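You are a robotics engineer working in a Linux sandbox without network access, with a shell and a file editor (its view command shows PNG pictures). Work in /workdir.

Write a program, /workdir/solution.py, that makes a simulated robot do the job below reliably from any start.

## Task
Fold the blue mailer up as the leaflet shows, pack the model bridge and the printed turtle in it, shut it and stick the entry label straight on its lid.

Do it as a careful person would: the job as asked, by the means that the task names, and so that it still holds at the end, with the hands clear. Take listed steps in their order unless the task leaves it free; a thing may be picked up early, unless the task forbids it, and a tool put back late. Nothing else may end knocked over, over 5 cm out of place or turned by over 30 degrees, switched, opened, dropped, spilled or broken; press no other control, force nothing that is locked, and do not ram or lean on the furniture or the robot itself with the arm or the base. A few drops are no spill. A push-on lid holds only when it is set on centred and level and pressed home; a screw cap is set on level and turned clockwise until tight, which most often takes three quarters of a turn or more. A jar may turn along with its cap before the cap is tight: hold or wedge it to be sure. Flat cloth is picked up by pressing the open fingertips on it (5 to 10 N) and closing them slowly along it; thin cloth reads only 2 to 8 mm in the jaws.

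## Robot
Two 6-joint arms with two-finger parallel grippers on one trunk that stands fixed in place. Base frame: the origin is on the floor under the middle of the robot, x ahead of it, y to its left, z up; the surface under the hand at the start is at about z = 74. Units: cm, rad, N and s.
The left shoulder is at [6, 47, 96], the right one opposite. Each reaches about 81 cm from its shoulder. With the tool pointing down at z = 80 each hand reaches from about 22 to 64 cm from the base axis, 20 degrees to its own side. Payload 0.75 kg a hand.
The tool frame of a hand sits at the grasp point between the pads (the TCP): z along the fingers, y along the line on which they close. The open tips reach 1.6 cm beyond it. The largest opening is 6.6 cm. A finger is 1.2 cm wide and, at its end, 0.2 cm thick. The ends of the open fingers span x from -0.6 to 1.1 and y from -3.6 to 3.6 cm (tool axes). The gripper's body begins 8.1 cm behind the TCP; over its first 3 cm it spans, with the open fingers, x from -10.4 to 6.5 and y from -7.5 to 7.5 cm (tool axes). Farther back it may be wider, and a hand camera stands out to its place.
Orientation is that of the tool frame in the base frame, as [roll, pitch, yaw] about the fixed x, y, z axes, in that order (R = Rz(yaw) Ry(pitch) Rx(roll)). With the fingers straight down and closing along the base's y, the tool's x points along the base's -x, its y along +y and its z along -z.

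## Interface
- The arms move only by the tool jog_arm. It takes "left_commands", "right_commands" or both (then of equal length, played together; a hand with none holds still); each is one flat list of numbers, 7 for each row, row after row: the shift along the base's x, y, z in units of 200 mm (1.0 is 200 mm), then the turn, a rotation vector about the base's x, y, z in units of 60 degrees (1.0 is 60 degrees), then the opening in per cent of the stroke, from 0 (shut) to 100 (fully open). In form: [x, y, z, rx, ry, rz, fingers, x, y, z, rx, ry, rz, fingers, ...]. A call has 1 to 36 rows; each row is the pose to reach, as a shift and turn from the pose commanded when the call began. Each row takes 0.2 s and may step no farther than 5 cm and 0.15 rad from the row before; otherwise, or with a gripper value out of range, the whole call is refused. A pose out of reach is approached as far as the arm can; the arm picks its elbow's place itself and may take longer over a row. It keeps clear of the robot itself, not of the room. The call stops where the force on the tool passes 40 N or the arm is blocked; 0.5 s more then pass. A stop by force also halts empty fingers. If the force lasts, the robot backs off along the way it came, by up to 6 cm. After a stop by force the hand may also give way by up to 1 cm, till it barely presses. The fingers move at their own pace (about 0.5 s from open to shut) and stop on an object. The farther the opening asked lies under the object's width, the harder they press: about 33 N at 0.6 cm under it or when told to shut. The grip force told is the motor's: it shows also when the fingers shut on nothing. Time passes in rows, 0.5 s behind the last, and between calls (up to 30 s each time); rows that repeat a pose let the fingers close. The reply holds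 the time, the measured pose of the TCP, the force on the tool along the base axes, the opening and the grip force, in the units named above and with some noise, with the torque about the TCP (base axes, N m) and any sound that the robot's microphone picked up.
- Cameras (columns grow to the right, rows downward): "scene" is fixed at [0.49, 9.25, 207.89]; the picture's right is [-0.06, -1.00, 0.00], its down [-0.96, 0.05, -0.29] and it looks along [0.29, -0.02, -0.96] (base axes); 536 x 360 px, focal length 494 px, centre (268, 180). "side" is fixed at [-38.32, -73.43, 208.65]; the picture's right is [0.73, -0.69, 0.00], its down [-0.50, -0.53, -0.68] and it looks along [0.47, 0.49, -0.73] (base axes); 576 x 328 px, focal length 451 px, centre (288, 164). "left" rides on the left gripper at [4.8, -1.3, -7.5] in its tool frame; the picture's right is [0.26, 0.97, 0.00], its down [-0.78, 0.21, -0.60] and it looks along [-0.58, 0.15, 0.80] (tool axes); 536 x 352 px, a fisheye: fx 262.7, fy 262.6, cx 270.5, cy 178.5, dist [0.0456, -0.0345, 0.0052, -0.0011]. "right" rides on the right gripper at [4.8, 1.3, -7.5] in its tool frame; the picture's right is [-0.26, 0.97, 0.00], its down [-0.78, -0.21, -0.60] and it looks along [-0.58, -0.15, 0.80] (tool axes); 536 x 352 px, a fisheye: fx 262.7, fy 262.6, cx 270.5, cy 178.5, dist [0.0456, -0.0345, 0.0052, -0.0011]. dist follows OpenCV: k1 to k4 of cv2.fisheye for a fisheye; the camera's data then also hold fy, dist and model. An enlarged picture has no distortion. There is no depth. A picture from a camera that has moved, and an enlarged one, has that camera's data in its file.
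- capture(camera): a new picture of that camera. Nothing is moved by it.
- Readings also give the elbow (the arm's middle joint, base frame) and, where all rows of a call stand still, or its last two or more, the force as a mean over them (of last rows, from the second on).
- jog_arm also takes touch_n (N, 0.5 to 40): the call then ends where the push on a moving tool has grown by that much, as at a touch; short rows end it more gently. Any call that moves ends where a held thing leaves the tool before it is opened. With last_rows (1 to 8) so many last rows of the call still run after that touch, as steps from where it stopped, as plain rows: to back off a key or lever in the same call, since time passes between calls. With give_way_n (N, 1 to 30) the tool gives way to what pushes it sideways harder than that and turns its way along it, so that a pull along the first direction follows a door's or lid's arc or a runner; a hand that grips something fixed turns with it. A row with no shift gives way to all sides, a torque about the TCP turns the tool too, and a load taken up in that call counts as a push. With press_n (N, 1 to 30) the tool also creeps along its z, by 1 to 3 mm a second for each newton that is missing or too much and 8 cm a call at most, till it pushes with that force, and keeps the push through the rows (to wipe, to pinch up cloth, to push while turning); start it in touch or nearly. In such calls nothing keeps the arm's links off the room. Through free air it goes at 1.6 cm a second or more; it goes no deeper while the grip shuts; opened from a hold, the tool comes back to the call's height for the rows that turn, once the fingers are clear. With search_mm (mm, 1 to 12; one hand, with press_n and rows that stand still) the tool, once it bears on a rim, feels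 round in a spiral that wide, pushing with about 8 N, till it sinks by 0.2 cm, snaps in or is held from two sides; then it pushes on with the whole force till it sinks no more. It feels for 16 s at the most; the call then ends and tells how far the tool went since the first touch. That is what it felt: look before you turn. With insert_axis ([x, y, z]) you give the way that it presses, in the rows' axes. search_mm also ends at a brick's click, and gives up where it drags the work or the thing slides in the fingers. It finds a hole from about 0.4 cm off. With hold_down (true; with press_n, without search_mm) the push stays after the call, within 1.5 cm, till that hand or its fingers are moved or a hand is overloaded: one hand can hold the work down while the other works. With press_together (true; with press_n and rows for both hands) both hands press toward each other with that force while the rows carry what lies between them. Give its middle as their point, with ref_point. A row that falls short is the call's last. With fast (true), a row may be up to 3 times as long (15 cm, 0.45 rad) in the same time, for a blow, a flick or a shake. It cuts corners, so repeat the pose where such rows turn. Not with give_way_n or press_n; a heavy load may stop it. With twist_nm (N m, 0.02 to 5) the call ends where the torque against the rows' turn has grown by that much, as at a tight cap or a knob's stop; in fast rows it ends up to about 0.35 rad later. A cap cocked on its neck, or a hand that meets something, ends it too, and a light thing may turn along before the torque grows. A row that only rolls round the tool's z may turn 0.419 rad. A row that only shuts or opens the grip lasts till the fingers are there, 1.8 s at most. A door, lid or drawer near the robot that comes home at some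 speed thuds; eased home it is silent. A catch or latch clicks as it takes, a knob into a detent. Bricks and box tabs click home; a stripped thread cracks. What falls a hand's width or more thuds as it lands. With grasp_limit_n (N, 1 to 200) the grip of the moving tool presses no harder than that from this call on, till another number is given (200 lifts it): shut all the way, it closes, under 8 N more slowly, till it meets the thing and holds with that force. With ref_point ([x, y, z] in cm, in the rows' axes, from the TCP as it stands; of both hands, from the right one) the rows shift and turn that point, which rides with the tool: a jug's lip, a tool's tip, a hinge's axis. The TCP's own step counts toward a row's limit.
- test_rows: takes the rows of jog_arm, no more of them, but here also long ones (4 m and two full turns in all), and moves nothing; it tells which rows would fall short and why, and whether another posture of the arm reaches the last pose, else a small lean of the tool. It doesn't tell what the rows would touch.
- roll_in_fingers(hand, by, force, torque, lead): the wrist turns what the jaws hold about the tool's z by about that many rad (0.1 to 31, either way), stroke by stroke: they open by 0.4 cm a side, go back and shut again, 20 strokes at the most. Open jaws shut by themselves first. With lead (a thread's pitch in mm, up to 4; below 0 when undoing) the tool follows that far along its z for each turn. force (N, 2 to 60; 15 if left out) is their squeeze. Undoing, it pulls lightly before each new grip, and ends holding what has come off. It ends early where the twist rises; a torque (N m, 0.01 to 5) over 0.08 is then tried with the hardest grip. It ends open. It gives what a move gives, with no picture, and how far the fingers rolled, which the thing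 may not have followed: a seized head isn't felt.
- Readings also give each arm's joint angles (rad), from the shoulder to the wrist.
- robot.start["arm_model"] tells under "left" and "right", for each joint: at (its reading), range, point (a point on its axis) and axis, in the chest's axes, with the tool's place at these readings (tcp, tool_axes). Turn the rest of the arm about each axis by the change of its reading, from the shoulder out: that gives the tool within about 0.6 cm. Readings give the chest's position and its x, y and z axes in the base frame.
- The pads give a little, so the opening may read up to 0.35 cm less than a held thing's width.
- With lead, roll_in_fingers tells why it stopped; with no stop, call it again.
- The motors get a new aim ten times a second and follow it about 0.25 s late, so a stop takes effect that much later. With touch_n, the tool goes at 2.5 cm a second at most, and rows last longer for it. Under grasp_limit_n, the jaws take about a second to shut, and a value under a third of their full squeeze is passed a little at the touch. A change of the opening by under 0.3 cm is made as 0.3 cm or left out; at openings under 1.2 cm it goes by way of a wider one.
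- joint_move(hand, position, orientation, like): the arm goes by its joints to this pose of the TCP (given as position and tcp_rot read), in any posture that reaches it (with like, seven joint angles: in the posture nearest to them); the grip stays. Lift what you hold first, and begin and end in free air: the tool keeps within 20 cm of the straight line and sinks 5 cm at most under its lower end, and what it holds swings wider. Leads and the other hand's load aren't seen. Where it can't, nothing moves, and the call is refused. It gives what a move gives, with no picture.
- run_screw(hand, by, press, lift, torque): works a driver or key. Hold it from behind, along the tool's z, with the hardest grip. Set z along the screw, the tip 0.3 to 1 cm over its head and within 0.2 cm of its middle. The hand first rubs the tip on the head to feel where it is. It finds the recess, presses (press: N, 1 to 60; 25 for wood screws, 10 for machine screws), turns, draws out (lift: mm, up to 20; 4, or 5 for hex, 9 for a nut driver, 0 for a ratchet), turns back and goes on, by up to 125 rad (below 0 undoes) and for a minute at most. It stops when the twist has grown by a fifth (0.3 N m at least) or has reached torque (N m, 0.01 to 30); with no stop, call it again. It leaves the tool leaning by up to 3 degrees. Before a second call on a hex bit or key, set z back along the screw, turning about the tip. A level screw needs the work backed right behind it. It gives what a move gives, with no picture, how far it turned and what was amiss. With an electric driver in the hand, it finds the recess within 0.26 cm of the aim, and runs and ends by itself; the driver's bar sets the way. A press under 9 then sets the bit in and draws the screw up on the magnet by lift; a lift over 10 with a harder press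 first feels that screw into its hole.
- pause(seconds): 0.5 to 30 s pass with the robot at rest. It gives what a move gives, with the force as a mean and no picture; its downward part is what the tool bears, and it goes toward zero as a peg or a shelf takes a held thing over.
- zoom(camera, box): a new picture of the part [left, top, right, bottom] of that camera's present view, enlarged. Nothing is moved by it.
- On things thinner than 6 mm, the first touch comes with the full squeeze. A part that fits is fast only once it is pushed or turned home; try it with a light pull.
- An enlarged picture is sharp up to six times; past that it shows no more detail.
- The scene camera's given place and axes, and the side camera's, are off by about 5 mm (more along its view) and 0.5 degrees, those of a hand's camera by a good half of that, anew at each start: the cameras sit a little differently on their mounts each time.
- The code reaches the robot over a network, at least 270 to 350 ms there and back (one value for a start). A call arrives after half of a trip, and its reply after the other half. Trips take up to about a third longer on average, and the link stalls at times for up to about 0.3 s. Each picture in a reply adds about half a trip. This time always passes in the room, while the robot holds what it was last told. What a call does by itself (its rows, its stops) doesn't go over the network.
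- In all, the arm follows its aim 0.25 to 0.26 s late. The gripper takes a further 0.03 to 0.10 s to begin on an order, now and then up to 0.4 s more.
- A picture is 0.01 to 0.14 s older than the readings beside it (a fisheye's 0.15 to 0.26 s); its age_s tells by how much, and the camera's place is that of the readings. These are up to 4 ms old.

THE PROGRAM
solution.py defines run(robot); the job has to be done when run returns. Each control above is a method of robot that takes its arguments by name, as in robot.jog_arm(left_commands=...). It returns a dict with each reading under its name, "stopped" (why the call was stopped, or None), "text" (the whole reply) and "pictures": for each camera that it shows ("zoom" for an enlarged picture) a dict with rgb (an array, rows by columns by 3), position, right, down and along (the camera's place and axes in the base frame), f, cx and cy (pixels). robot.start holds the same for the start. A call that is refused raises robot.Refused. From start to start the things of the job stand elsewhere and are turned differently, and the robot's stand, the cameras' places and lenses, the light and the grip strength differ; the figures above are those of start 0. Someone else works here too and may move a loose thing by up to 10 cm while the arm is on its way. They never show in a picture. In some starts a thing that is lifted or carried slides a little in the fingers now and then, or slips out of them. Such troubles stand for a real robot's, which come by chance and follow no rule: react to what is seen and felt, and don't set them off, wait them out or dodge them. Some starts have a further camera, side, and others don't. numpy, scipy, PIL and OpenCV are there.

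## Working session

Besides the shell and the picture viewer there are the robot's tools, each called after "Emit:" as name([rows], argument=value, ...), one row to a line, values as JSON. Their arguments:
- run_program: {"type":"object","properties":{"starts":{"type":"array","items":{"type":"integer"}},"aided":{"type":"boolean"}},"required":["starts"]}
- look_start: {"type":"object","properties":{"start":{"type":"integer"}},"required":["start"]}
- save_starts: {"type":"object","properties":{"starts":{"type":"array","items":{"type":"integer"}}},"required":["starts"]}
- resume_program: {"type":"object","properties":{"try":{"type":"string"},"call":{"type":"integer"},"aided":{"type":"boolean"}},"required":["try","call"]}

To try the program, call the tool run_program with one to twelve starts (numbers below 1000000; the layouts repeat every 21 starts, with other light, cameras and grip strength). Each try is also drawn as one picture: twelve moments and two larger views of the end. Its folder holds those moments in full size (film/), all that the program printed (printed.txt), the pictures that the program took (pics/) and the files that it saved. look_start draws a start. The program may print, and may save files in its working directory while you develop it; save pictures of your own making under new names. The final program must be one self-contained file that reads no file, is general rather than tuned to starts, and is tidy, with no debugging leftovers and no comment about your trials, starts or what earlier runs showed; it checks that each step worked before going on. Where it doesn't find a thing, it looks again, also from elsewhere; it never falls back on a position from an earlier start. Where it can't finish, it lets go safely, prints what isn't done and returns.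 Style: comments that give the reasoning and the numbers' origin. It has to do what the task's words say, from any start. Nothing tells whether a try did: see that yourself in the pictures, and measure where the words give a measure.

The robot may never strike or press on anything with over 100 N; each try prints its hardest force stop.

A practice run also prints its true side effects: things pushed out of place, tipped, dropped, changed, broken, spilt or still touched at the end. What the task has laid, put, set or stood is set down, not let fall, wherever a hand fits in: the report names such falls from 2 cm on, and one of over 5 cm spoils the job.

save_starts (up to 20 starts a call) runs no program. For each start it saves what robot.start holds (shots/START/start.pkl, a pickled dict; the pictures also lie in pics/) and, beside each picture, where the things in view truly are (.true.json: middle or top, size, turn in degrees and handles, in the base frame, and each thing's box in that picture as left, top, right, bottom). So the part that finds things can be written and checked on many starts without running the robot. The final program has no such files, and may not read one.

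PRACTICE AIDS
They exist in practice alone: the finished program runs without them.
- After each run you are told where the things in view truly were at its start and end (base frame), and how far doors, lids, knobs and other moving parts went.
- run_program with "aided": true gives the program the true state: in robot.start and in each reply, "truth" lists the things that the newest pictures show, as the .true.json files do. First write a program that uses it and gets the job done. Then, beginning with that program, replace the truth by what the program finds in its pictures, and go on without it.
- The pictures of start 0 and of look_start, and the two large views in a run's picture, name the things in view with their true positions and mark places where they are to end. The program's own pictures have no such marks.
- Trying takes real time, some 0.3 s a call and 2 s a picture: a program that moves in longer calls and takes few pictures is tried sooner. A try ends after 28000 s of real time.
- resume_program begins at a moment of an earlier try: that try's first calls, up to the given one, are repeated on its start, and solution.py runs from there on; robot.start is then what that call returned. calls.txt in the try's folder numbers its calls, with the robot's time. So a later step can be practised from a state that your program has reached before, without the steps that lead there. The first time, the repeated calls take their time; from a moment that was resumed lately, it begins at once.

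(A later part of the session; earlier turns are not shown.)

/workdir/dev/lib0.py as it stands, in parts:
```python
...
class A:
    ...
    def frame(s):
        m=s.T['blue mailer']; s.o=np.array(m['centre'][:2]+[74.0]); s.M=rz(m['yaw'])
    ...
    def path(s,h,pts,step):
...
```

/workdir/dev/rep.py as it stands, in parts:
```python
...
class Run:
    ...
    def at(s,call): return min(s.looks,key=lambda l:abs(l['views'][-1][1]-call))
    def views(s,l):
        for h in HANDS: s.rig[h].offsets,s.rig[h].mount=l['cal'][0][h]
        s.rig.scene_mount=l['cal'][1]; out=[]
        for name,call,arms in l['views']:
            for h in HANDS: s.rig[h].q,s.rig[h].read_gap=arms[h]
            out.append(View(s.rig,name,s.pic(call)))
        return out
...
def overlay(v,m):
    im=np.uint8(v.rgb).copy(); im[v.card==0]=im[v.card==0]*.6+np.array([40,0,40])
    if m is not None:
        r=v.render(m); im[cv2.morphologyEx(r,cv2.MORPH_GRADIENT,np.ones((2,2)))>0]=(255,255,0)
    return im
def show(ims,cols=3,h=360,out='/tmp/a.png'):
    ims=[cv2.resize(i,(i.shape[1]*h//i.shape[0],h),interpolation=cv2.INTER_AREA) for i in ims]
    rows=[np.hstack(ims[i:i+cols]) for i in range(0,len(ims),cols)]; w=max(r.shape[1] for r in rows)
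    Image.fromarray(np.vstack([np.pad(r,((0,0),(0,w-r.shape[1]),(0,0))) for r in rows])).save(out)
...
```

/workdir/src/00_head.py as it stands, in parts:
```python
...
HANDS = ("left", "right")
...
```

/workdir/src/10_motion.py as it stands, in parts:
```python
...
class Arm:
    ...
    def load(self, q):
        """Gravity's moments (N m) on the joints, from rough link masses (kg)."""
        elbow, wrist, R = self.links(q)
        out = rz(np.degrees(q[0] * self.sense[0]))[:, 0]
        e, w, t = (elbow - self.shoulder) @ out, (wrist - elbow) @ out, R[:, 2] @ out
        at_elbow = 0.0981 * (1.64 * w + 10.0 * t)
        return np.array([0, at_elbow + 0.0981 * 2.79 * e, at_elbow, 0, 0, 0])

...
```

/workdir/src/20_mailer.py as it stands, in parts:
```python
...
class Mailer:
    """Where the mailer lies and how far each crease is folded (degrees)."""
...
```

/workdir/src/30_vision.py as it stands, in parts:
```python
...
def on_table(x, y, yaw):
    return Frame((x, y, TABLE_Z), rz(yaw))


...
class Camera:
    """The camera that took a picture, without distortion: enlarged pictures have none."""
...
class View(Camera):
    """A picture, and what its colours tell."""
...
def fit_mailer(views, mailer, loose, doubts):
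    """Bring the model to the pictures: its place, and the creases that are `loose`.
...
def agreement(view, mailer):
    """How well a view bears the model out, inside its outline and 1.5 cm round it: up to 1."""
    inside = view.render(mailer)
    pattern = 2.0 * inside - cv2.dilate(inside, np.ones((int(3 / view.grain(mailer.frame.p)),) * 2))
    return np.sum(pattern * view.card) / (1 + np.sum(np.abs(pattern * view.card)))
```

Emit:
run_program(starts=[119,125,126], aided=true)

```text
start 119: the program ran to its end; ended at 1310 s after 552 calls; force stops 0; side effects: none; picture: runs/122_start119/film.png
truly, at the start (base frame, cm): blue mailer middle [37.8, 12.0, 74.1], turned -172.0 degrees; model bridge middle [35.0, 44.9, 74.9], turned 100.0 degrees; blue mailer inside top [37.9, 11.6, 74.3], turned -172.0 degrees; printed turtle middle [24.5, 37.9, 74.8], turned -34.0 degrees; entry label middle [35.6, -25.5, 81.5], turned -111.0 degrees; blue mailer right back ear middle [28.4, 3.3, 74.1], turned to 0.0 degrees (shut 90.0, open 0.0); blue mailer right outer wall middle [26.2, 10.4, 74.1], turned to -0.0 degrees (shut 90.0, open 0.0); blue mailer right lid wing middle [30.2, -4.0, 74.1], turned to 0.0 degrees (shut 90.0, open 0.0); blue mailer right wall top middle [23.1, 10.0, 74.1], turned to -0.0 degrees (shut 90.0, open 0.0); blue mailer back wall middle [38.9, 4.6, 74.1], turned to -0.0 degrees (shut 90.0, open 0.0); blue mailer right inner wall middle [20.0, 9.6, 74.1], turned to -0.0 degrees (shut 90.0, open 0.0); blue mailer lid middle [39.9, -2.7, 74.1], turned to -0.0 degrees (shut 90.0, open 0.0); blue mailer right front ear middle [26.4, 17.9, 74.1], turned to -0.0 degrees (shut 90.0, open 0.0); blue mailer front wall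 middle [36.8, 19.4, 74.1], turned to 0.0 degrees (shut 90.0, open 0.0); blue mailer tuck flap middle [40.8, -9.6, 74.1], turned to -0.0 degrees (shut 90.0, open 0.0); blue mailer left front ear middle [47.2, 20.7, 74.1], turned to -0.0 degrees (shut 90.0, open 0.0)
truly, at the end (base frame, cm): blue mailer middle [38.9, -5.8, 74.1], turned -85.0 degrees; model bridge middle [38.7, -3.4, 75.5], turned 94.0 degrees; blue mailer inside top [39.3, -5.8, 74.3], turned -85.0 degrees; printed turtle middle [39.0, -9.5, 75.1], turned -180.0 degrees; entry label middle [35.6, -25.5, 81.5], turned -111.0 degrees; blue mailer left wall top middle [38.1, 2.6, 79.8], turned to 90.7 degrees (shut 90.0, open 0.0); blue mailer left outer wall middle [38.1, 3.0, 77.0], turned to 89.5 degrees (shut 90.0, open 0.0); blue mailer left lid wing middle [38.3, 1.8, 77.6], turned to 90.3 degrees (shut 90.0, open 0.0); blue mailer left back ear middle [40.7, 2.9, 76.8], turned to 89.4 degrees (shut 90.0, open 0.0); blue mailer left inner wall middle [38.1, 2.3, 77.1], turned to 88.6 degrees (shut 90.0, open 0.0); blue mailer left front ear middle [35.4, 2.4, 76.9], turned to 89.4 degrees (shut 90.0, open 0.0); blue mailer lid middle [38.9, -5.8, 79.6], turned to 91.5 degrees (shut 90.0, open 0.0); blue mailer back wall middle [43.5, -5.4, 77.0], turned to 91.3 degrees (shut 90.0, open 0.0); blue mailer tuck flap middle [34.5, -6.3, 76.9], turned to 88.0 degrees (shut 90.0, open 0.0); blue mailer front wall middle [34.2, -6.3, 77.0], turned to 89.1 degrees (shut 90.0, open 0.0); blue mailer right lid wing middle [39.8, -13.5, 77.6], turned to 89.3 degrees (shut 90.0, open 0.0)
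truly, parts that move: blue mailer right back ear turns from 90 (shut) to 0 (open) degrees: 0 at the start, -76.7 to 159.1 on the way, 89.4 at the end; blue mailer right outer wall turns from 90 (shut) to 0 (open) degrees: -0 at the start, -0 to 90.5 on the way, 89.5 at the end; blue mailer right lid wing turns from 90 (shut) to 0 (open) degrees: 0 at the start, -6 to 151.1 on the way, 89.3 at the end; blue mailer right wall top turns from 90 (shut) to 0 (open) degrees: -0 at the start, -0.1 to 90.8 on the way, 88.7 at the end; blue mailer back wall turns from 90 (shut) to 0 (open) degrees: -0 at the start, -0.1 to 160.8 on the way, 91.3 at the end; blue mailer right inner wall turns from 90 (shut) to 0 (open) degrees: -0 at the start, -0 to 129.1 on the way, 90.5 at the end; blue mailer lid turns from 90 (shut) to 0 (open) degrees: -0 at the start, -98.9 to 91.5 on the way, 91.5 at the end; blue mailer right front ear turns from 90 (shut) to 0 (open) degrees: -0 at the start, -22.5 to 157.8 on the way, 89.4 at the end

start 125: the program ran to its end; ended at 1221 s after 515 calls; force stops 0; side effects: none; picture: runs/122_start125/film.png
truly, at the start (base frame, cm): blue mailer middle [32.6, -7.4, 74.1], turned -93.0 degrees; model bridge middle [28.2, 28.3, 74.9], turned 95.0 degrees; blue mailer inside top [33.0, -7.4, 74.3], turned -93.0 degrees; printed turtle middle [58.2, 18.2, 74.8], turned 46.0 degrees; entry label middle [48.5, -33.5, 81.5], turned -55.0 degrees; blue mailer right outer wall middle [32.0, -19.1, 74.1], turned to -0.0 degrees (shut 90.0, open 0.0); blue mailer right wall top middle [31.8, -22.3, 74.1], turned to -0.0 degrees (shut 90.0, open 0.0); blue mailer right front ear middle [24.7, -17.5, 74.1], turned to -0.0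 degrees (shut 90.0, open 0.0); blue mailer right back ear middle [39.4, -18.3, 74.1], turned to 0.0 degrees (shut 90.0, open 0.0); blue mailer right inner wall middle [31.7, -25.4, 74.1], turned to -0.0 degrees (shut 90.0, open 0.0); blue mailer front wall middle [25.1, -7.0, 74.1], turned to 0.0 degrees (shut 90.0, open 0.0); blue mailer back wall middle [40.1, -7.8, 74.1], turned to -0.0 degrees (shut 90.0, open 0.0); blue mailer left front ear middle [25.8, 3.5, 74.1], turned to -0.0 degrees (shut 90.0, open 0.0); blue mailer left wall top middle [33.4, 7.5, 74.1], turned to -0.0 degrees (shut 90.0, open 0.0); blue mailer left outer wall middle [33.2, 4.3, 74.1], turned to -0.0 degrees (shut 90.0, open 0.0); blue mailer left inner wall middle [33.5, 10.6, 74.1], turned to -0.0 degrees (shut 90.0, open 0.0)
truly, at the end (base frame, cm): blue mailer middle [38.0, -2.5, 74.1], turned -99.0 degrees; model bridge middle [38.4, 0.0, 75.2], turned 81.0 degrees; blue mailer inside top [38.4, -2.6, 74.3], turned -99.0 degrees; printed turtle middle [36.5, -5.9, 75.1], turned 171.0 degrees; entry label middle [37.8, -4.0, 79.8], turned -99.0 degrees; label feeder middle [52.5, -30.7, 77.7], turned -55.0 degrees; blue mailer right wall top middle [36.6, -10.9, 79.8], turned to 91.0 degrees (shut 90.0, open 0.0); blue mailer right outer wall middle [36.6, -11.3, 77.0], turned to 89.5 degrees (shut 90.0, open 0.0)
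truly, parts that move: blue mailer right outer wall turns from 90 (shut) to 0 (open) degrees: -0 at the start, -0 to 90.5 on the way, 89.5 at the end; blue mailer right wall top turns from 90 (shut) to 0 (open) degrees: -0 at the start, -0.1 to 92.4 on the way, 91 at the end; blue mailer right front ear turns from 90 (shut) to 0 (open) degrees: -0 at the start, -27.8 to 157.3 on the way, 89.4 at the end; blue mailer right back ear turns from 90 (shut) to 0 (open) degrees: 0 at the start, -77 to 156.8 on the way, 89.4 at the end; blue mailer right inner wall turns from 90 (shut) to 0 (open) degrees: -0 at the start, -0 to 105.4 on the way, 88.2 at the end; blue mailer front wall turns from 90 (shut) to 0 (open) degrees: 0 at the start, 0 to 148.5 on the way, 89.1 at the end; blue mailer back wall turns from 90 (shut) to 0 (open) degrees: -0 at the start, -0 to 160.8 on the way, 91.3 at the end; blue mailer left front ear turns from 90 (shut) to 0 (open) degrees: -0 at the start, -27.8 to 157.9 on the way, 89.4 at the end

start 126: the program ran to its end; ended at 475 s after 202 calls; force stops 0; side effects: cp box front is still touched; picture: runs/122_start126/film.png
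truly, at the start (base frame, cm): blue mailer middle [30.5, 4.3, 74.1], turned -100.0 degrees; model bridge middle [44.1, 23.2, 74.9], turned -120.0 degrees; blue mailer inside top [30.9, 4.2, 74.3], turned -100.0 degrees; printed turtle middle [40.2, 38.0, 74.8], turned 129.0 degrees; entry label middle [48.7, -19.2, 81.5], turned -116.0 degrees; blue mailer right back ear middle [36.0, -7.3, 74.1], turned to 0.0 degrees (shut 90.0, open 0.0); blue mailer right outer wall middle [28.6, -7.2, 74.1], turned to -0.0 degrees (shut 90.0, open 0.0); blue mailer right wall top middle [28.0, -10.4, 74.1], turned to -0.0 degrees (shut 90.0, open 0.0); blue mailer right lid wing middle [43.5, -7.8, 74.1], turned to 0.0 degrees (shut 90.0, open 0.0); blue mailer back wall middle [37.9, 3.1, 74.1], turned to -0.0 degrees (shut 90.0, open 0.0); blue mailer right inner wall middle [27.5, -13.4, 74.1], turned to -0.0 degrees (shut 90.0, open 0.0); blue mailer right front ear middle [21.5, -4.8, 74.1], turned to -0.0 degrees (shut 90.0, open 0.0); blue mailer lid middle [45.1, 1.9, 74.1], turned to -0.0 degrees (shut 90.0, open 0.0); blue mailer front wall middle [23.1, 5.5, 74.1], turned to 0.0 degrees (shut 90.0, open 0.0); blue mailer left inner wall middle [33.5, 22.0, 74.1], turned to -0.0 degrees (shut 90.0, open 0.0); blue mailer tuck flap middle [52.0, 0.7, 74.1], turned to -0.0 degrees (shut 90.0, open 0.0)
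truly, at the end (base frame, cm): blue mailer middle [36.9, 2.3, 74.3], turned -88.0 degrees; model bridge middle [45.3, 46.1, 74.9], turned 0.0 degrees; blue mailer inside top [37.3, 2.3, 74.4], turned -88.0 degrees; printed turtle middle [40.2, 38.0, 74.8], turned 129.0 degrees; entry label middle [48.7, -19.2, 81.5], turned -116.0 degrees; blue mailer front wall middle [32.3, 2.1, 77.2], turned to 90.2 degrees (shut 90.0, open 0.0); blue mailer right front ear middle [32.5, -8.4, 76.9], turned to -6.3 degrees (shut 90.0, open 0.0); blue mailer left front ear middle [34.0, 10.6, 77.1], turned to 93.1 degrees (shut 90.0, open 0.0); blue mailer right outer wall middle [37.3, -9.4, 74.2], turned to 0.9 degrees (shut 90.0, open 0.0); blue mailer left outer wall middle [36.5, 14.0, 74.4], turned to -0.0 degrees (shut 90.0, open 0.0); blue mailer left wall top middle [36.4, 17.2, 74.4], turned to 1.2 degrees (shut 90.0, open 0.0); blue mailer left back ear middle [39.6, 10.9, 77.2], turned to 90.4 degrees (shut 90.0, open 0.0); blue mailer back wall middle [41.9, 2.5, 77.1], turned to 83.4 degrees (shut 90.0, open 0.0); blue mailer left inner wall middle [36.3, 20.3, 74.5], turned to 0.4 degrees (shut 90.0, open 0.0); blue mailer right wall top middle [37.4, -12.6, 74.2], turned to 0.1 degrees (shut 90.0, open 0.0); blue mailer right back ear middle [43.5, -7.6, 76.7], turned to -38.4 degrees (shut 90.0, open 0.0)
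truly, parts that move: blue mailer right back ear turns from 90 (shut) to 0 (open) degrees: 0 at the start, -76.8 to 0.1 on the way, -38.4 at the end; blue mailer right outer wall turns from 90 (shut) to 0 (open) degrees: -0 at the start, -0 to 4.8 on the way, 0.9 at the end; blue mailer right wall top turns from 90 (shut) to 0 (open) degrees: -0 at the start, -0.2 to 0.1 on the way, 0.1 at the end; blue mailer right lid wing turns from 90 (shut) to 0 (open) degrees: 0 at the start, 0 to 8.4 on the way, 1.2 at the end; blue mailer back wall turns from 90 (shut) to 0 (open) degrees: -0 at the start, -0 to 161.1 on the way, 83.4 at the end; blue mailer right inner wall turns from 90 (shut) to 0 (open) degrees: -0 at the start, -0 to 0.2 on the way, 0.1 at the end; blue mailer right front ear turns from 90 (shut) to 0 (open) degrees: -0 at the start, -18.9 to -0 on the way, -6.3 at the end; blue mailer lid turns from 90 (shut) to 0 (open) degrees: -0 at the start, -101 to 11.3 on the way, -54.3 at the end
```

```bash
cd /workdir; cat sum.sh tr.sh; for s in 119 125 126; do echo "--- $s"; cut -c1-220 runs/122_start$s/log.txt | tail -32; done
```

```text
#!/bin/bash
# sum.sh RUN: one line per start, then its irregularities
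cd /workdir/runs
for d in $1_start*; do f=$d/log.txt; echo "## ${d#*_} d$(grep -c ' drag' $f) s$(grep -c '  slide' $f) L$(grep -c '  L ' $f) $(tail -1 $f | cut -c1-220)"; grep -E '^  (!!|P) ' $f | grep -v 'heard: click$' | cut -c3-110 | head -${2:-6}; done
#!/bin/bash
awk -v a=$2 -v b=$3 '$2>=a && $2<=b' /workdir/runs/$1/trace.txt | sed 's/  */ /g; s/\[ /[/g; s/ \]/]/g; s/\. / /g; s/\.\]/]/g; s/perform/p/; s/-0\([] ]\)/0\1/g' | cut -c1-170
--- 119
  l 245 (51.3 -5.8 -74) a0.94  e(-0.1 0.2 1) rfe=108/87*
  L 251 (51.2 -5.8 -74) a0.96  e(-0.1 0.1 1) row=45
  slide 257 (41.0 6.0 -125) got (40.7 5.9 -125)
  !! 277 heard: click
  L 286 (41.2 5.7 -125) a0.98  e(-0.1 0.1 0) bw=88/88 row=90/90 rwt=88/89 riw=88/90
== 5: call 286, 680 s sim, 969 real
  slide 303 (39.0 4.5 -90) got (39.0 4.6 -90)
  L 315 (39.1 4.6 -90) a0.98  e(-0.0 0.1 0) liw=24/23
  L 326 (39.0 4.6 -90) a0.99  e(-0.0 0.1 0) low=42
  !! 340 heard: click
  L 350 (39.5 4.5 -90) a0.99  e(0.0 0.2 -0) bw=90/89 low=90/90 lwt=116/91* liw=77/88
== 6: call 350, 819 s sim, 1218 real
== 7: call 361, 841 s sim, 1243 real
  carried 380 turtle box
== 8: call 382, 889 s sim, 1291 real
  carried 398 bridge box
== 9: call 400, 922 s sim, 1337 real
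  L 421 (38.8 4.5 -87) a0.99  e(-0.1 0.0 1) lid=-60 llw=91/90
== 10: call 421, 964 s sim, 1425 real
  slide 437 (33.0 10.5 -100) got (33.1 10.6 -100)
  L 449 (33.3 10.7 -99) a0.98  e(0.0 0.2 0) lid=-57 tf=59/61
== 11: call 449, 1038 s sim, 1581 real
  slide 456 (46.0 -9.0 -100) got (46.1 -8.9 -101)
  L 467 (46.1 -8.9 -100) a0.98  e(-0.1 0.1 1) rlw=25/24
  slide 474 (29.0 21.0 -115) got (28.4 21.1 -116)
  L 485 (28.4 21.1 -116) a0.99  e(-0.1 0.0 0) lid=-58 rlw=89/89
== 12: call 485, 1139 s sim, 1810 real
  slide 495 (38.0 -6.0 -85) got (38.6 -6.0 -84)
  L 518 (38.6 -6.2 -85) a0.97  e(0.1 0.0 -1) lid=81/92 tf=88/88
  L 535 (38.6 -6.1 -85) a0.97  e(0.1 -0.0 0) lid=82/92 tf=88/88
  L 552 (38.7 -6.1 -85) a0.97  e(0.1 0.0 0) lid=81/92 tf=88/88
FAIL 13 shut the lid 552 Trouble('the lid does not stay shut') lid:2258
--- 125
  L 245 (38.0 6.1 -90) a0.96  e(-0.2 0.1 -0) bw=90/91 row=89/90 rwt=88/91 riw=78/88
== 5: call 245, 586 s sim, 732 real
  L 269 (38.2 6.2 -90) a0.98  e(-0.0 0.2 -0) liw=20/16
  L 280 (38.2 6.2 -90) a0.97  e(0.0 0.2 -0) low=43
  !! 295 heard: click
  L 305 (38.1 6.3 -92) a0.98  e(-0.2 -0.0 -1) bw=89/90 low=93/90 lwt=103/92 liw=88/87
== 6: call 305, 719 s sim, 951 real
== 7: call 317, 745 s sim, 979 real
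  carried 337 turtle box
== 8: call 339, 797 s sim, 1032 real
  carried 355 bridge box
== 9: call 357, 829 s sim, 1071 real
  L 378 (37.9 6.5 -90) a0.98  e(-0.1 0.1 0) llw=25/24
  L 389 (37.9 6.5 -90) a0.98  e(-0.1 0.1 0) lid=-58 llw=89/89
== 10: call 389, 894 s sim, 1208 real
  slide 405 (34.0 6.0 -100) got (34.2 6.3 -100)
  L 417 (34.2 6.3 -99) a0.97  e(-0.1 0.2 1) lid=-58 tf=63/63
== 11: call 417, 966 s sim, 1367 real
  slide 424 (31.0 -6.0 -110) got (30.9 -6.2 -112)
  L 435 (31.0 -6.2 -112) a0.99  e(-0.0 0.0 -1) rlw=25/24
  L 446 (31.0 -6.2 -111) a0.98  e(-0.1 0.0 -0) lid=-58 rlw=91/91
== 12: call 446, 1039 s sim, 1536 real
  slide 455 (38.0 -3.0 -100) got (37.9 -2.9 -101)
  !! 472 stopped in row 4 (right hand): the held thing left the tool; the commanded pose is now the measured one
  L 480 (38.1 -3.0 -100) a0.97  e(-0.1 -0.1 -0) lid=107/92* tf=88/88
== 13: call 480, 1121 s sim, 1681 real
  label_in 483 None
  label_in 495 (-0.2 -0.2 1)
  label_in 504 (-0.3 -0.1 1)
  label_in 506 (-0.3 -0.1 0)
  label_in 515 (-0.3 -0.1 1)
== 14: call 515, 1220 s sim, 1811 real
--- 126
== 0: call 44, 86 s sim, 59 real
  L 58 (31.5 4.3 -99) a0.97  e(-0.0 0.2 -1) llw=29/30
  carried 70 bridge (46.0 46.0 180)
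  drag 80 (36.0 3.0 -80) got (36.0 3.1 -82)
  L 102 (37.0 3.4 -81) a0.98  e(0.0 0.2 -1) fw=16/15 bw=91/92 lid=-51/-53 lbe=-49/-45 llw=26/26 rbe=-45/-44
== 1: call 102, 248 s sim, 255 real
  drag 114 (47.0 10.5 -115) got (45.0 9.9 -109)
  L 127 (44.9 9.9 -109) a0.98  e(0.1 0.1 0) fw=84/86 lfe=-12/-7 rfe=-6/-7
== 2: call 127, 314 s sim, 340 real
  l 133 (45.2 9.8 -109) a0.98  e(0.1 0.4 -0)
  slide 143 (40.0 1.5 -100) got (40.3 1.2 -99)
  L 154 (39.2 -0.2 -99) a0.96  e(0.2 0.1 0) lbe=30/30
  l 159 (39.1 -0.3 -99) a0.95  e(0.4 -0.0 -0)
  L 165 (39.1 -0.2 -100) a0.96  e(0.1 -0.1 -1) lbe=89/90
  L 175 (39.3 -0.3 -102) a0.97  e(-0.0 -0.2 -1) lfe=-1/90*
  l 182 (37.5 2.5 -88) a0.97  e(0.0 -0.1 -1) lfe=-1/90*
  slide 182 (38.0 1.5 -90) got (37.5 2.5 -88)
  l 187 (37.8 2.1 -88) a0.95  e(0.4 0.2 -1) lfe=-1/90*
  L 192 (37.6 2.3 -88) a0.97  e(0.0 -0.1 -1) lfe=4/92*
  l 197 (37.8 2.1 -88) a0.96  e(0.3 0.1 -1) lfe=-5/92*
  L 202 (37.7 2.3 -88) a0.97  e(0.0 -0.0 -1) lfe=5/93*
FAIL 3 fold the left ears in 202 Trouble('the left front ear does not stay in') ears:2145
```

```bash
cd /workdir && export OMP_NUM_THREADS=1; python3 dev/rep.py 122_start119:518 122_start126:175,192 122_start125:480
```

```text
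[('scene', 517), ('left', 518)] fw=90/89 bw=90/91 lid=81/92 tf=88/88 lfe=89/89 lbe=91/89 low=90/90 lwt=90/91 liw=90/89 llw=92/90 rfe=86/ rbe=92/ row=90/ rwt=90/ riw=90/ rlw=92/89
[('scene', 173), ('left', 174), ('right', 175)] fw=81/91 bw=79/83 lid=-47/ lbe=91/90 llw=31/ rbe=-51/-44
[('scene', 190), ('left', 191), ('right', 192)] fw=79/90 bw=81/83 lid=-50/ lfe=4/92 lbe=87/90 llw=34/ rbe=-46/-38
[('scene', 479), ('left', 480)] fw=90/89 bw=90/91 lid=107/92 tf=88/88 lfe=90/89 lbe=89/89 low=90/90 lwt=90/93 liw=90/87 llw=90/89 rfe=88/ rbe=91/ row=90/ rwt=90/ riw=90/ rlw=92/91
```

View /tmp/a.png

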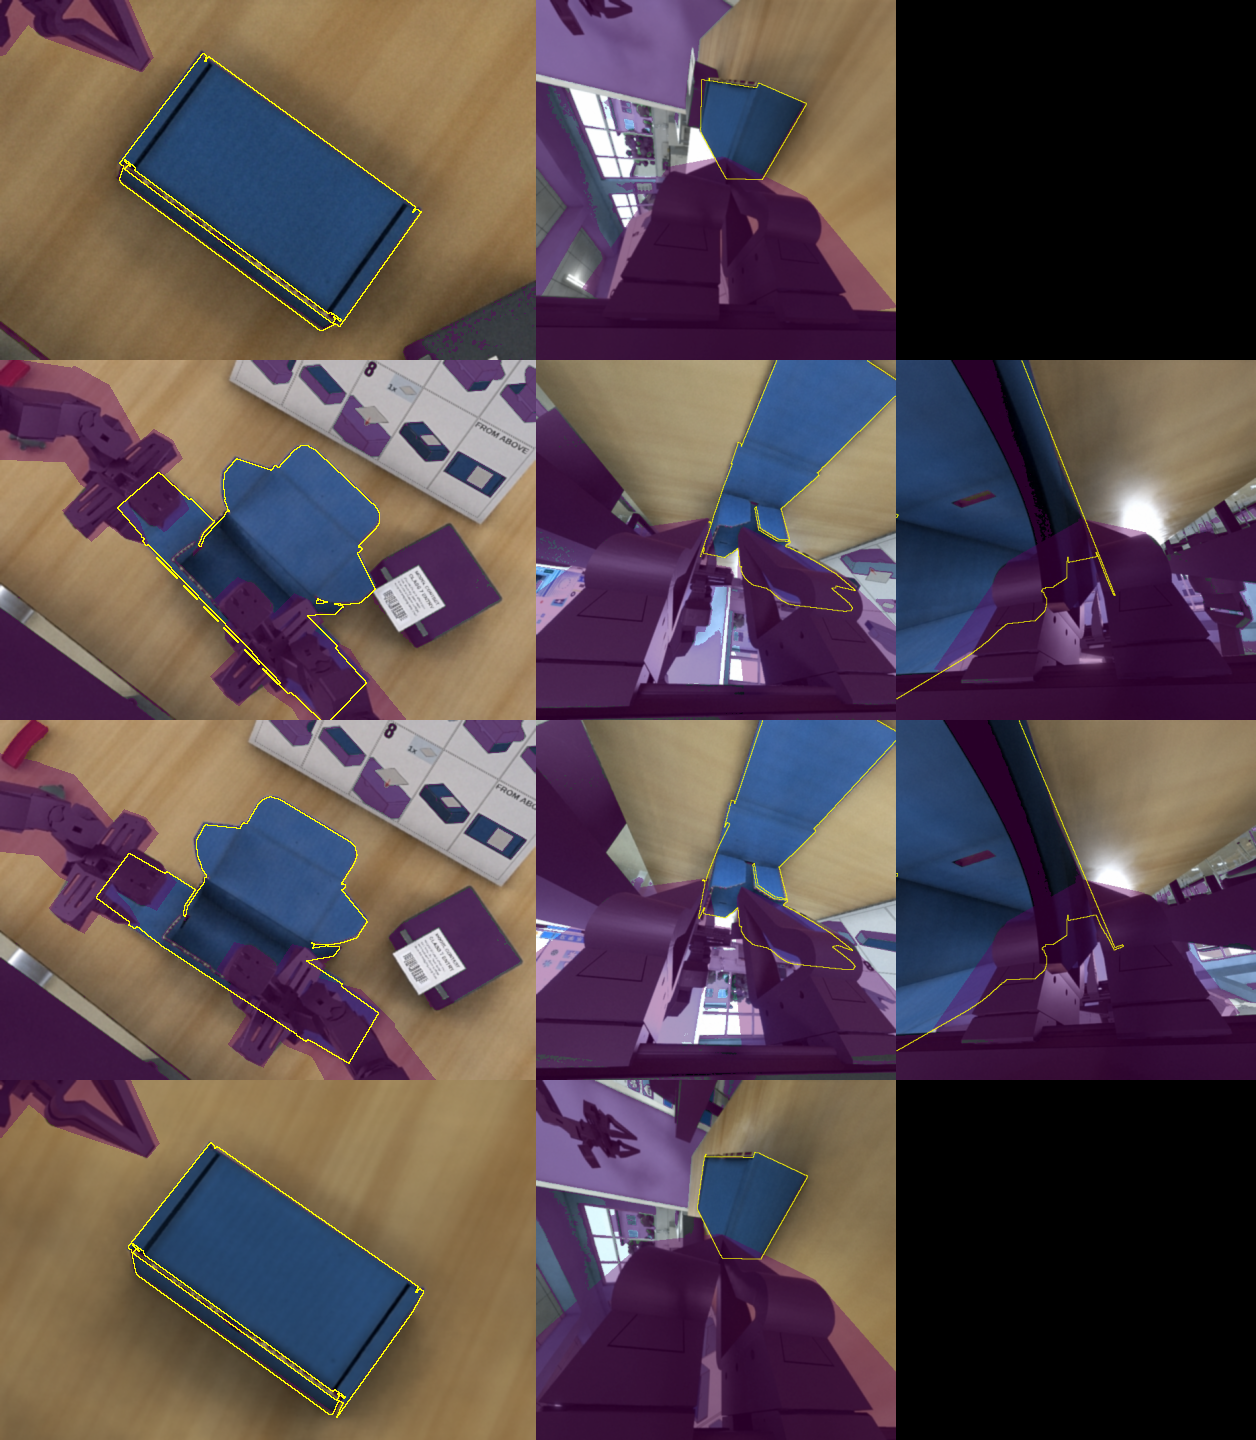

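```bash
cd /workdir && export OMP_NUM_THREADS=1; du -sh runs; ls runs | sed 's/_start.*//' | uniq -c | tail -22 | tr '\n' ';'; cat > dev/stat.py <<'E'
import sys,glob,pickle,collections,numpy as np,os
def ab(n): return 'lid' if n=='lid' else ''.join(w[0] for w in n.split())
S=collections.defaultdict(list)
for r in sys.argv[1:]:
  for d in sorted(glob.glob('/workdir/runs/%s_start*'%r)):
    if not os.path.exists(d+'/looks.pkl'): continue
    L=[]
    with open(d+'/looks.pkl','rb') as f:
        while 1:
            try: L.append(pickle.load(f))
            except EOFError: break
    for l in L:
        for n in l['doubts']:
            t=l['truth'].get('blue mailer '+n,{}).get('now'); k=(n.replace('left ','').replace('right ',''),int(round(l['guess'][1][n]/10)*10))
            S[k].append((l['fit'][1][n],t,d.split('/')[-1].replace('_start','/'),l['views'][-1][1]))
for k,v in sorted(S.items()):
    if len(v)<5: continue
    w=[x for x in v if x[1] is not None]; e=np.array([x[0]-x[1] for x in w]) if w else np.zeros(1); f=np.array([x[0] for x in v]); t=np.array([x[1] for x in w]) if w else np.zeros(1)
    print(k,len(v),len(w),'fit',np.percentile(f,[0,5,50,95,100]).round(),'true',np.percentile(t,[0,5,50,95,100]).round(),'err',np.percentile(e,[0,5,50,95,100]).round())
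E
python3 dev/stat.py 106 110 113 116 122; ls runs/106_start53 | head -30 | tr '\n' ' '; ls runs/106_start53/pics | wc -l
```

```text
12G	runs
      1 101;     12 102;      1 103;      1 104;      1 105;     12 106;      1 107;      1 108;      1 109;     12 110;      1 111;      1 112;     12 113;      1 114;      1 115;     12 116;      1 117;      1 118;      1 119;      1 120;     11 121;      3 122;('back ear', -40) 102 102 fit [-50. -49. -46. -44. -40.] true [-45. -45. -44. -43. -38.] err [-6. -4. -2. -1.  0.]
('back ear', 90) 115 115 fit [23. 38. 92. 97. 97.] true [24. 38. 92. 96. 97.] err [-4. -2. -0.  2.  4.]
('back wall', 90) 158 158 fit [80. 88. 90. 91. 92.] true [79. 88. 91. 92. 92.] err [-4. -1. -0.  1.  2.]
('front ear', -10) 102 102 fit [-20. -13.  -8.   1.   2.] true [-13. -13.  -9.  -1.  -1.] err [-13.  -5.   1.   5.  11.]
('front ear', 90) 103 103 fit [-1. 81. 88. 94. 98.] true [84. 85. 87. 89. 93.] err [-91.  -5.   1.   7.  12.]
('front wall', 20) 51 51 fit [11. 12. 15. 17. 18.] true [15. 15. 15. 16. 16.] err [-5. -4. -1.  2.  3.]
('front wall', 80) 51 51 fit [82. 83. 86. 88. 88.] true [84. 84. 87. 88. 88.] err [-3. -2. -1. -0.  0.]
('inner wall', 20) 105 105 fit [ -3.  14.  20.  26. 112.] true [ 1.  7. 15. 22. 87.] err [-6. -1.  5. 15. 25.]
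('inner wall', 90) 106 106 fit [ 47.  67.  88.  97. 113.] true [ 71.  86.  88.  90. 107.] err [-43. -20.  -0.   9.  23.]
('lid', -60) 97 4 fit [-61. -60. -58. -29.  76.] true [-5. -5. -3. -1. -1.] err [18. 20. 33. 72. 78.]
('lid', -50) 59 52 fit [-55. -54. -52. -44.  93.] true [-56. -55. -53. -49.  -1.] err [-1. -0.  1.  2. 94.]
('lid', -40) 50 0 fit [-60. -59. -56. -49.  -3.] true [0. 0. 0. 0. 0.] err [0. 0. 0. 0. 0.]
('lid', 0) 7 2 fit [ -3.  -2.   0.  81. 116.] true [-1.  3. 38. 74. 78.] err [-0.  2. 19. 36. 38.]
('lid', 90) 62 24 fit [ -6.  16.  91. 102. 108.] true [-5. -5. 92. 92. 92.] err [-11. -10.   2.  46.  48.]
('lid wing', 20) 139 139 fit [10. 17. 23. 30. 36.] true [15. 18. 23. 30. 39.] err [-11.  -3.   0.   3.   4.]
('lid wing', 90) 105 105 fit [-4. 25. 90. 93. 95.] true [12. 25. 90. 92. 93.] err [-28.  -2.   0.   2.   4.]
('outer wall', 40) 100 47 fit [38. 40. 43. 45. 90.] true [40. 43. 44. 45. 90.] err [-3. -3. -1.  0.  6.]
('outer wall', 90) 106 106 fit [52. 89. 91. 92. 93.] true [52. 90. 90. 90. 90.] err [-1. -0.  1.  3.  3.]
('tuck flap', 60) 49 48 fit [51. 52. 55. 59. 63.] true [52. 53. 56. 58. 63.] err [-3. -2. -1.  1.  3.]
('wall top', 90) 106 106 fit [ 31.  67.  99. 118. 122.] true [41. 89. 91. 93. 94.] err [-56. -14.   9.  27.  36.]
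calls.txt film film.png log.txt looks.pkl pics printed.txt solution.py start.pkl state_0.pkl state_1.pkl state_10.pkl state_11.pkl state_12.pkl state_13.pkl state_14.pkl state_2.pkl state_3.pkl state_4.pkl state_5.pkl state_6.pkl state_7.pkl state_8.pkl state_9.pkl states.pkl trace.txt 596
```

```bash
cd /workdir && export OMP_NUM_THREADS=1; cat > dev/t125.py <<'E'
import sys; sys.path.insert(0,'/workdir/dev')
from rep import *
def looks125():
    r=Run('122_start125'); l=r.at(446); r.views(l); out=[]
    def pic(n):
        f='/workdir/runs/121_start125/pics/%d_zoom.png'%n; p=json.load(open(f[:-3]+'json')); p['rgb']=np.array(Image.open(f).convert('RGB')); return p
    for n in (509,520,532):
        ps=dict(zip(('scene','left','right'),map(pic,(n,n+1,n+2))))
        for h,g in zip(HANDS,(0.2,4.1)): r.rig[h].q=Camera(r.rig,h,ps[h]).q; r.rig[h].read_gap=g
        out.append(([View(r.rig,k,p) for k,p in ps.items()],Mailer(on_table(31.6,13.9,-101),l['guess'][1]),l['loose'],l['doubts']))
    return out
if __name__=='__main__':
    ims=[]
    for vs,g,loose,doubts in looks125():
        for use in ((0,1,2),(0,2),(0,)):
            f=fit_mailer([vs[i] for i in use],g,loose,doubts); print(use,f.frame.p,f.frame.yaw,{ab(k):round(f.folds[k]) for k in loose},agreement(vs[0],f))
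            if len(use)==3: ims+=[overlay(v,f) for v in vs]
    show(ims[:6],h=480)
E
python3 dev/t125.py
```

```text
(0, 1, 2) [31.84 13.54 74.  ] -101.02274416797789 {'lid': -57, 'tf': 58, 'llw': 88, 'rlw': 77} 0.9798640489945301
(0, 2) [31.79 13.67 74.  ] -100.61767387804713 {'lid': -58, 'tf': 58, 'llw': 91, 'rlw': 88} 0.9782941919439893
(0,) [31.67 13.77 74.  ] -100.50692762811056 {'lid': -62, 'tf': 64, 'llw': 91, 'rlw': 89} 0.9935996688196308
(0, 1, 2) [31.86 13.56 74.  ] -100.84937919199156 {'lid': -57, 'tf': 57, 'llw': 88, 'rlw': 77} 0.9729929029241476
(0, 2) [31.82 13.66 74.  ] -100.52204010984771 {'lid': -58, 'tf': 58, 'llw': 90, 'rlw': 93} 0.982778806553314
(0,) [31.69 13.78 74.  ] -100.42571033197255 {'lid': -62, 'tf': 64, 'llw': 90, 'rlw': 92} 0.9926338037967946
(0, 1, 2) [31.89 13.58 74.  ] -100.67625196131048 {'lid': -57, 'tf': 57, 'llw': 88, 'rlw': 77} 0.9746609444400196
(0, 2) [31.81 13.73 74.  ] -100.30720788232244 {'lid': -59, 'tf': 58, 'llw': 91, 'rlw': 92} 0.9875746920657587
(0,) [31.73 13.8  74.  ] -100.32968922990504 {'lid': -62, 'tf': 63, 'llw': 91, 'rlw': 91} 0.9933150822649175
```

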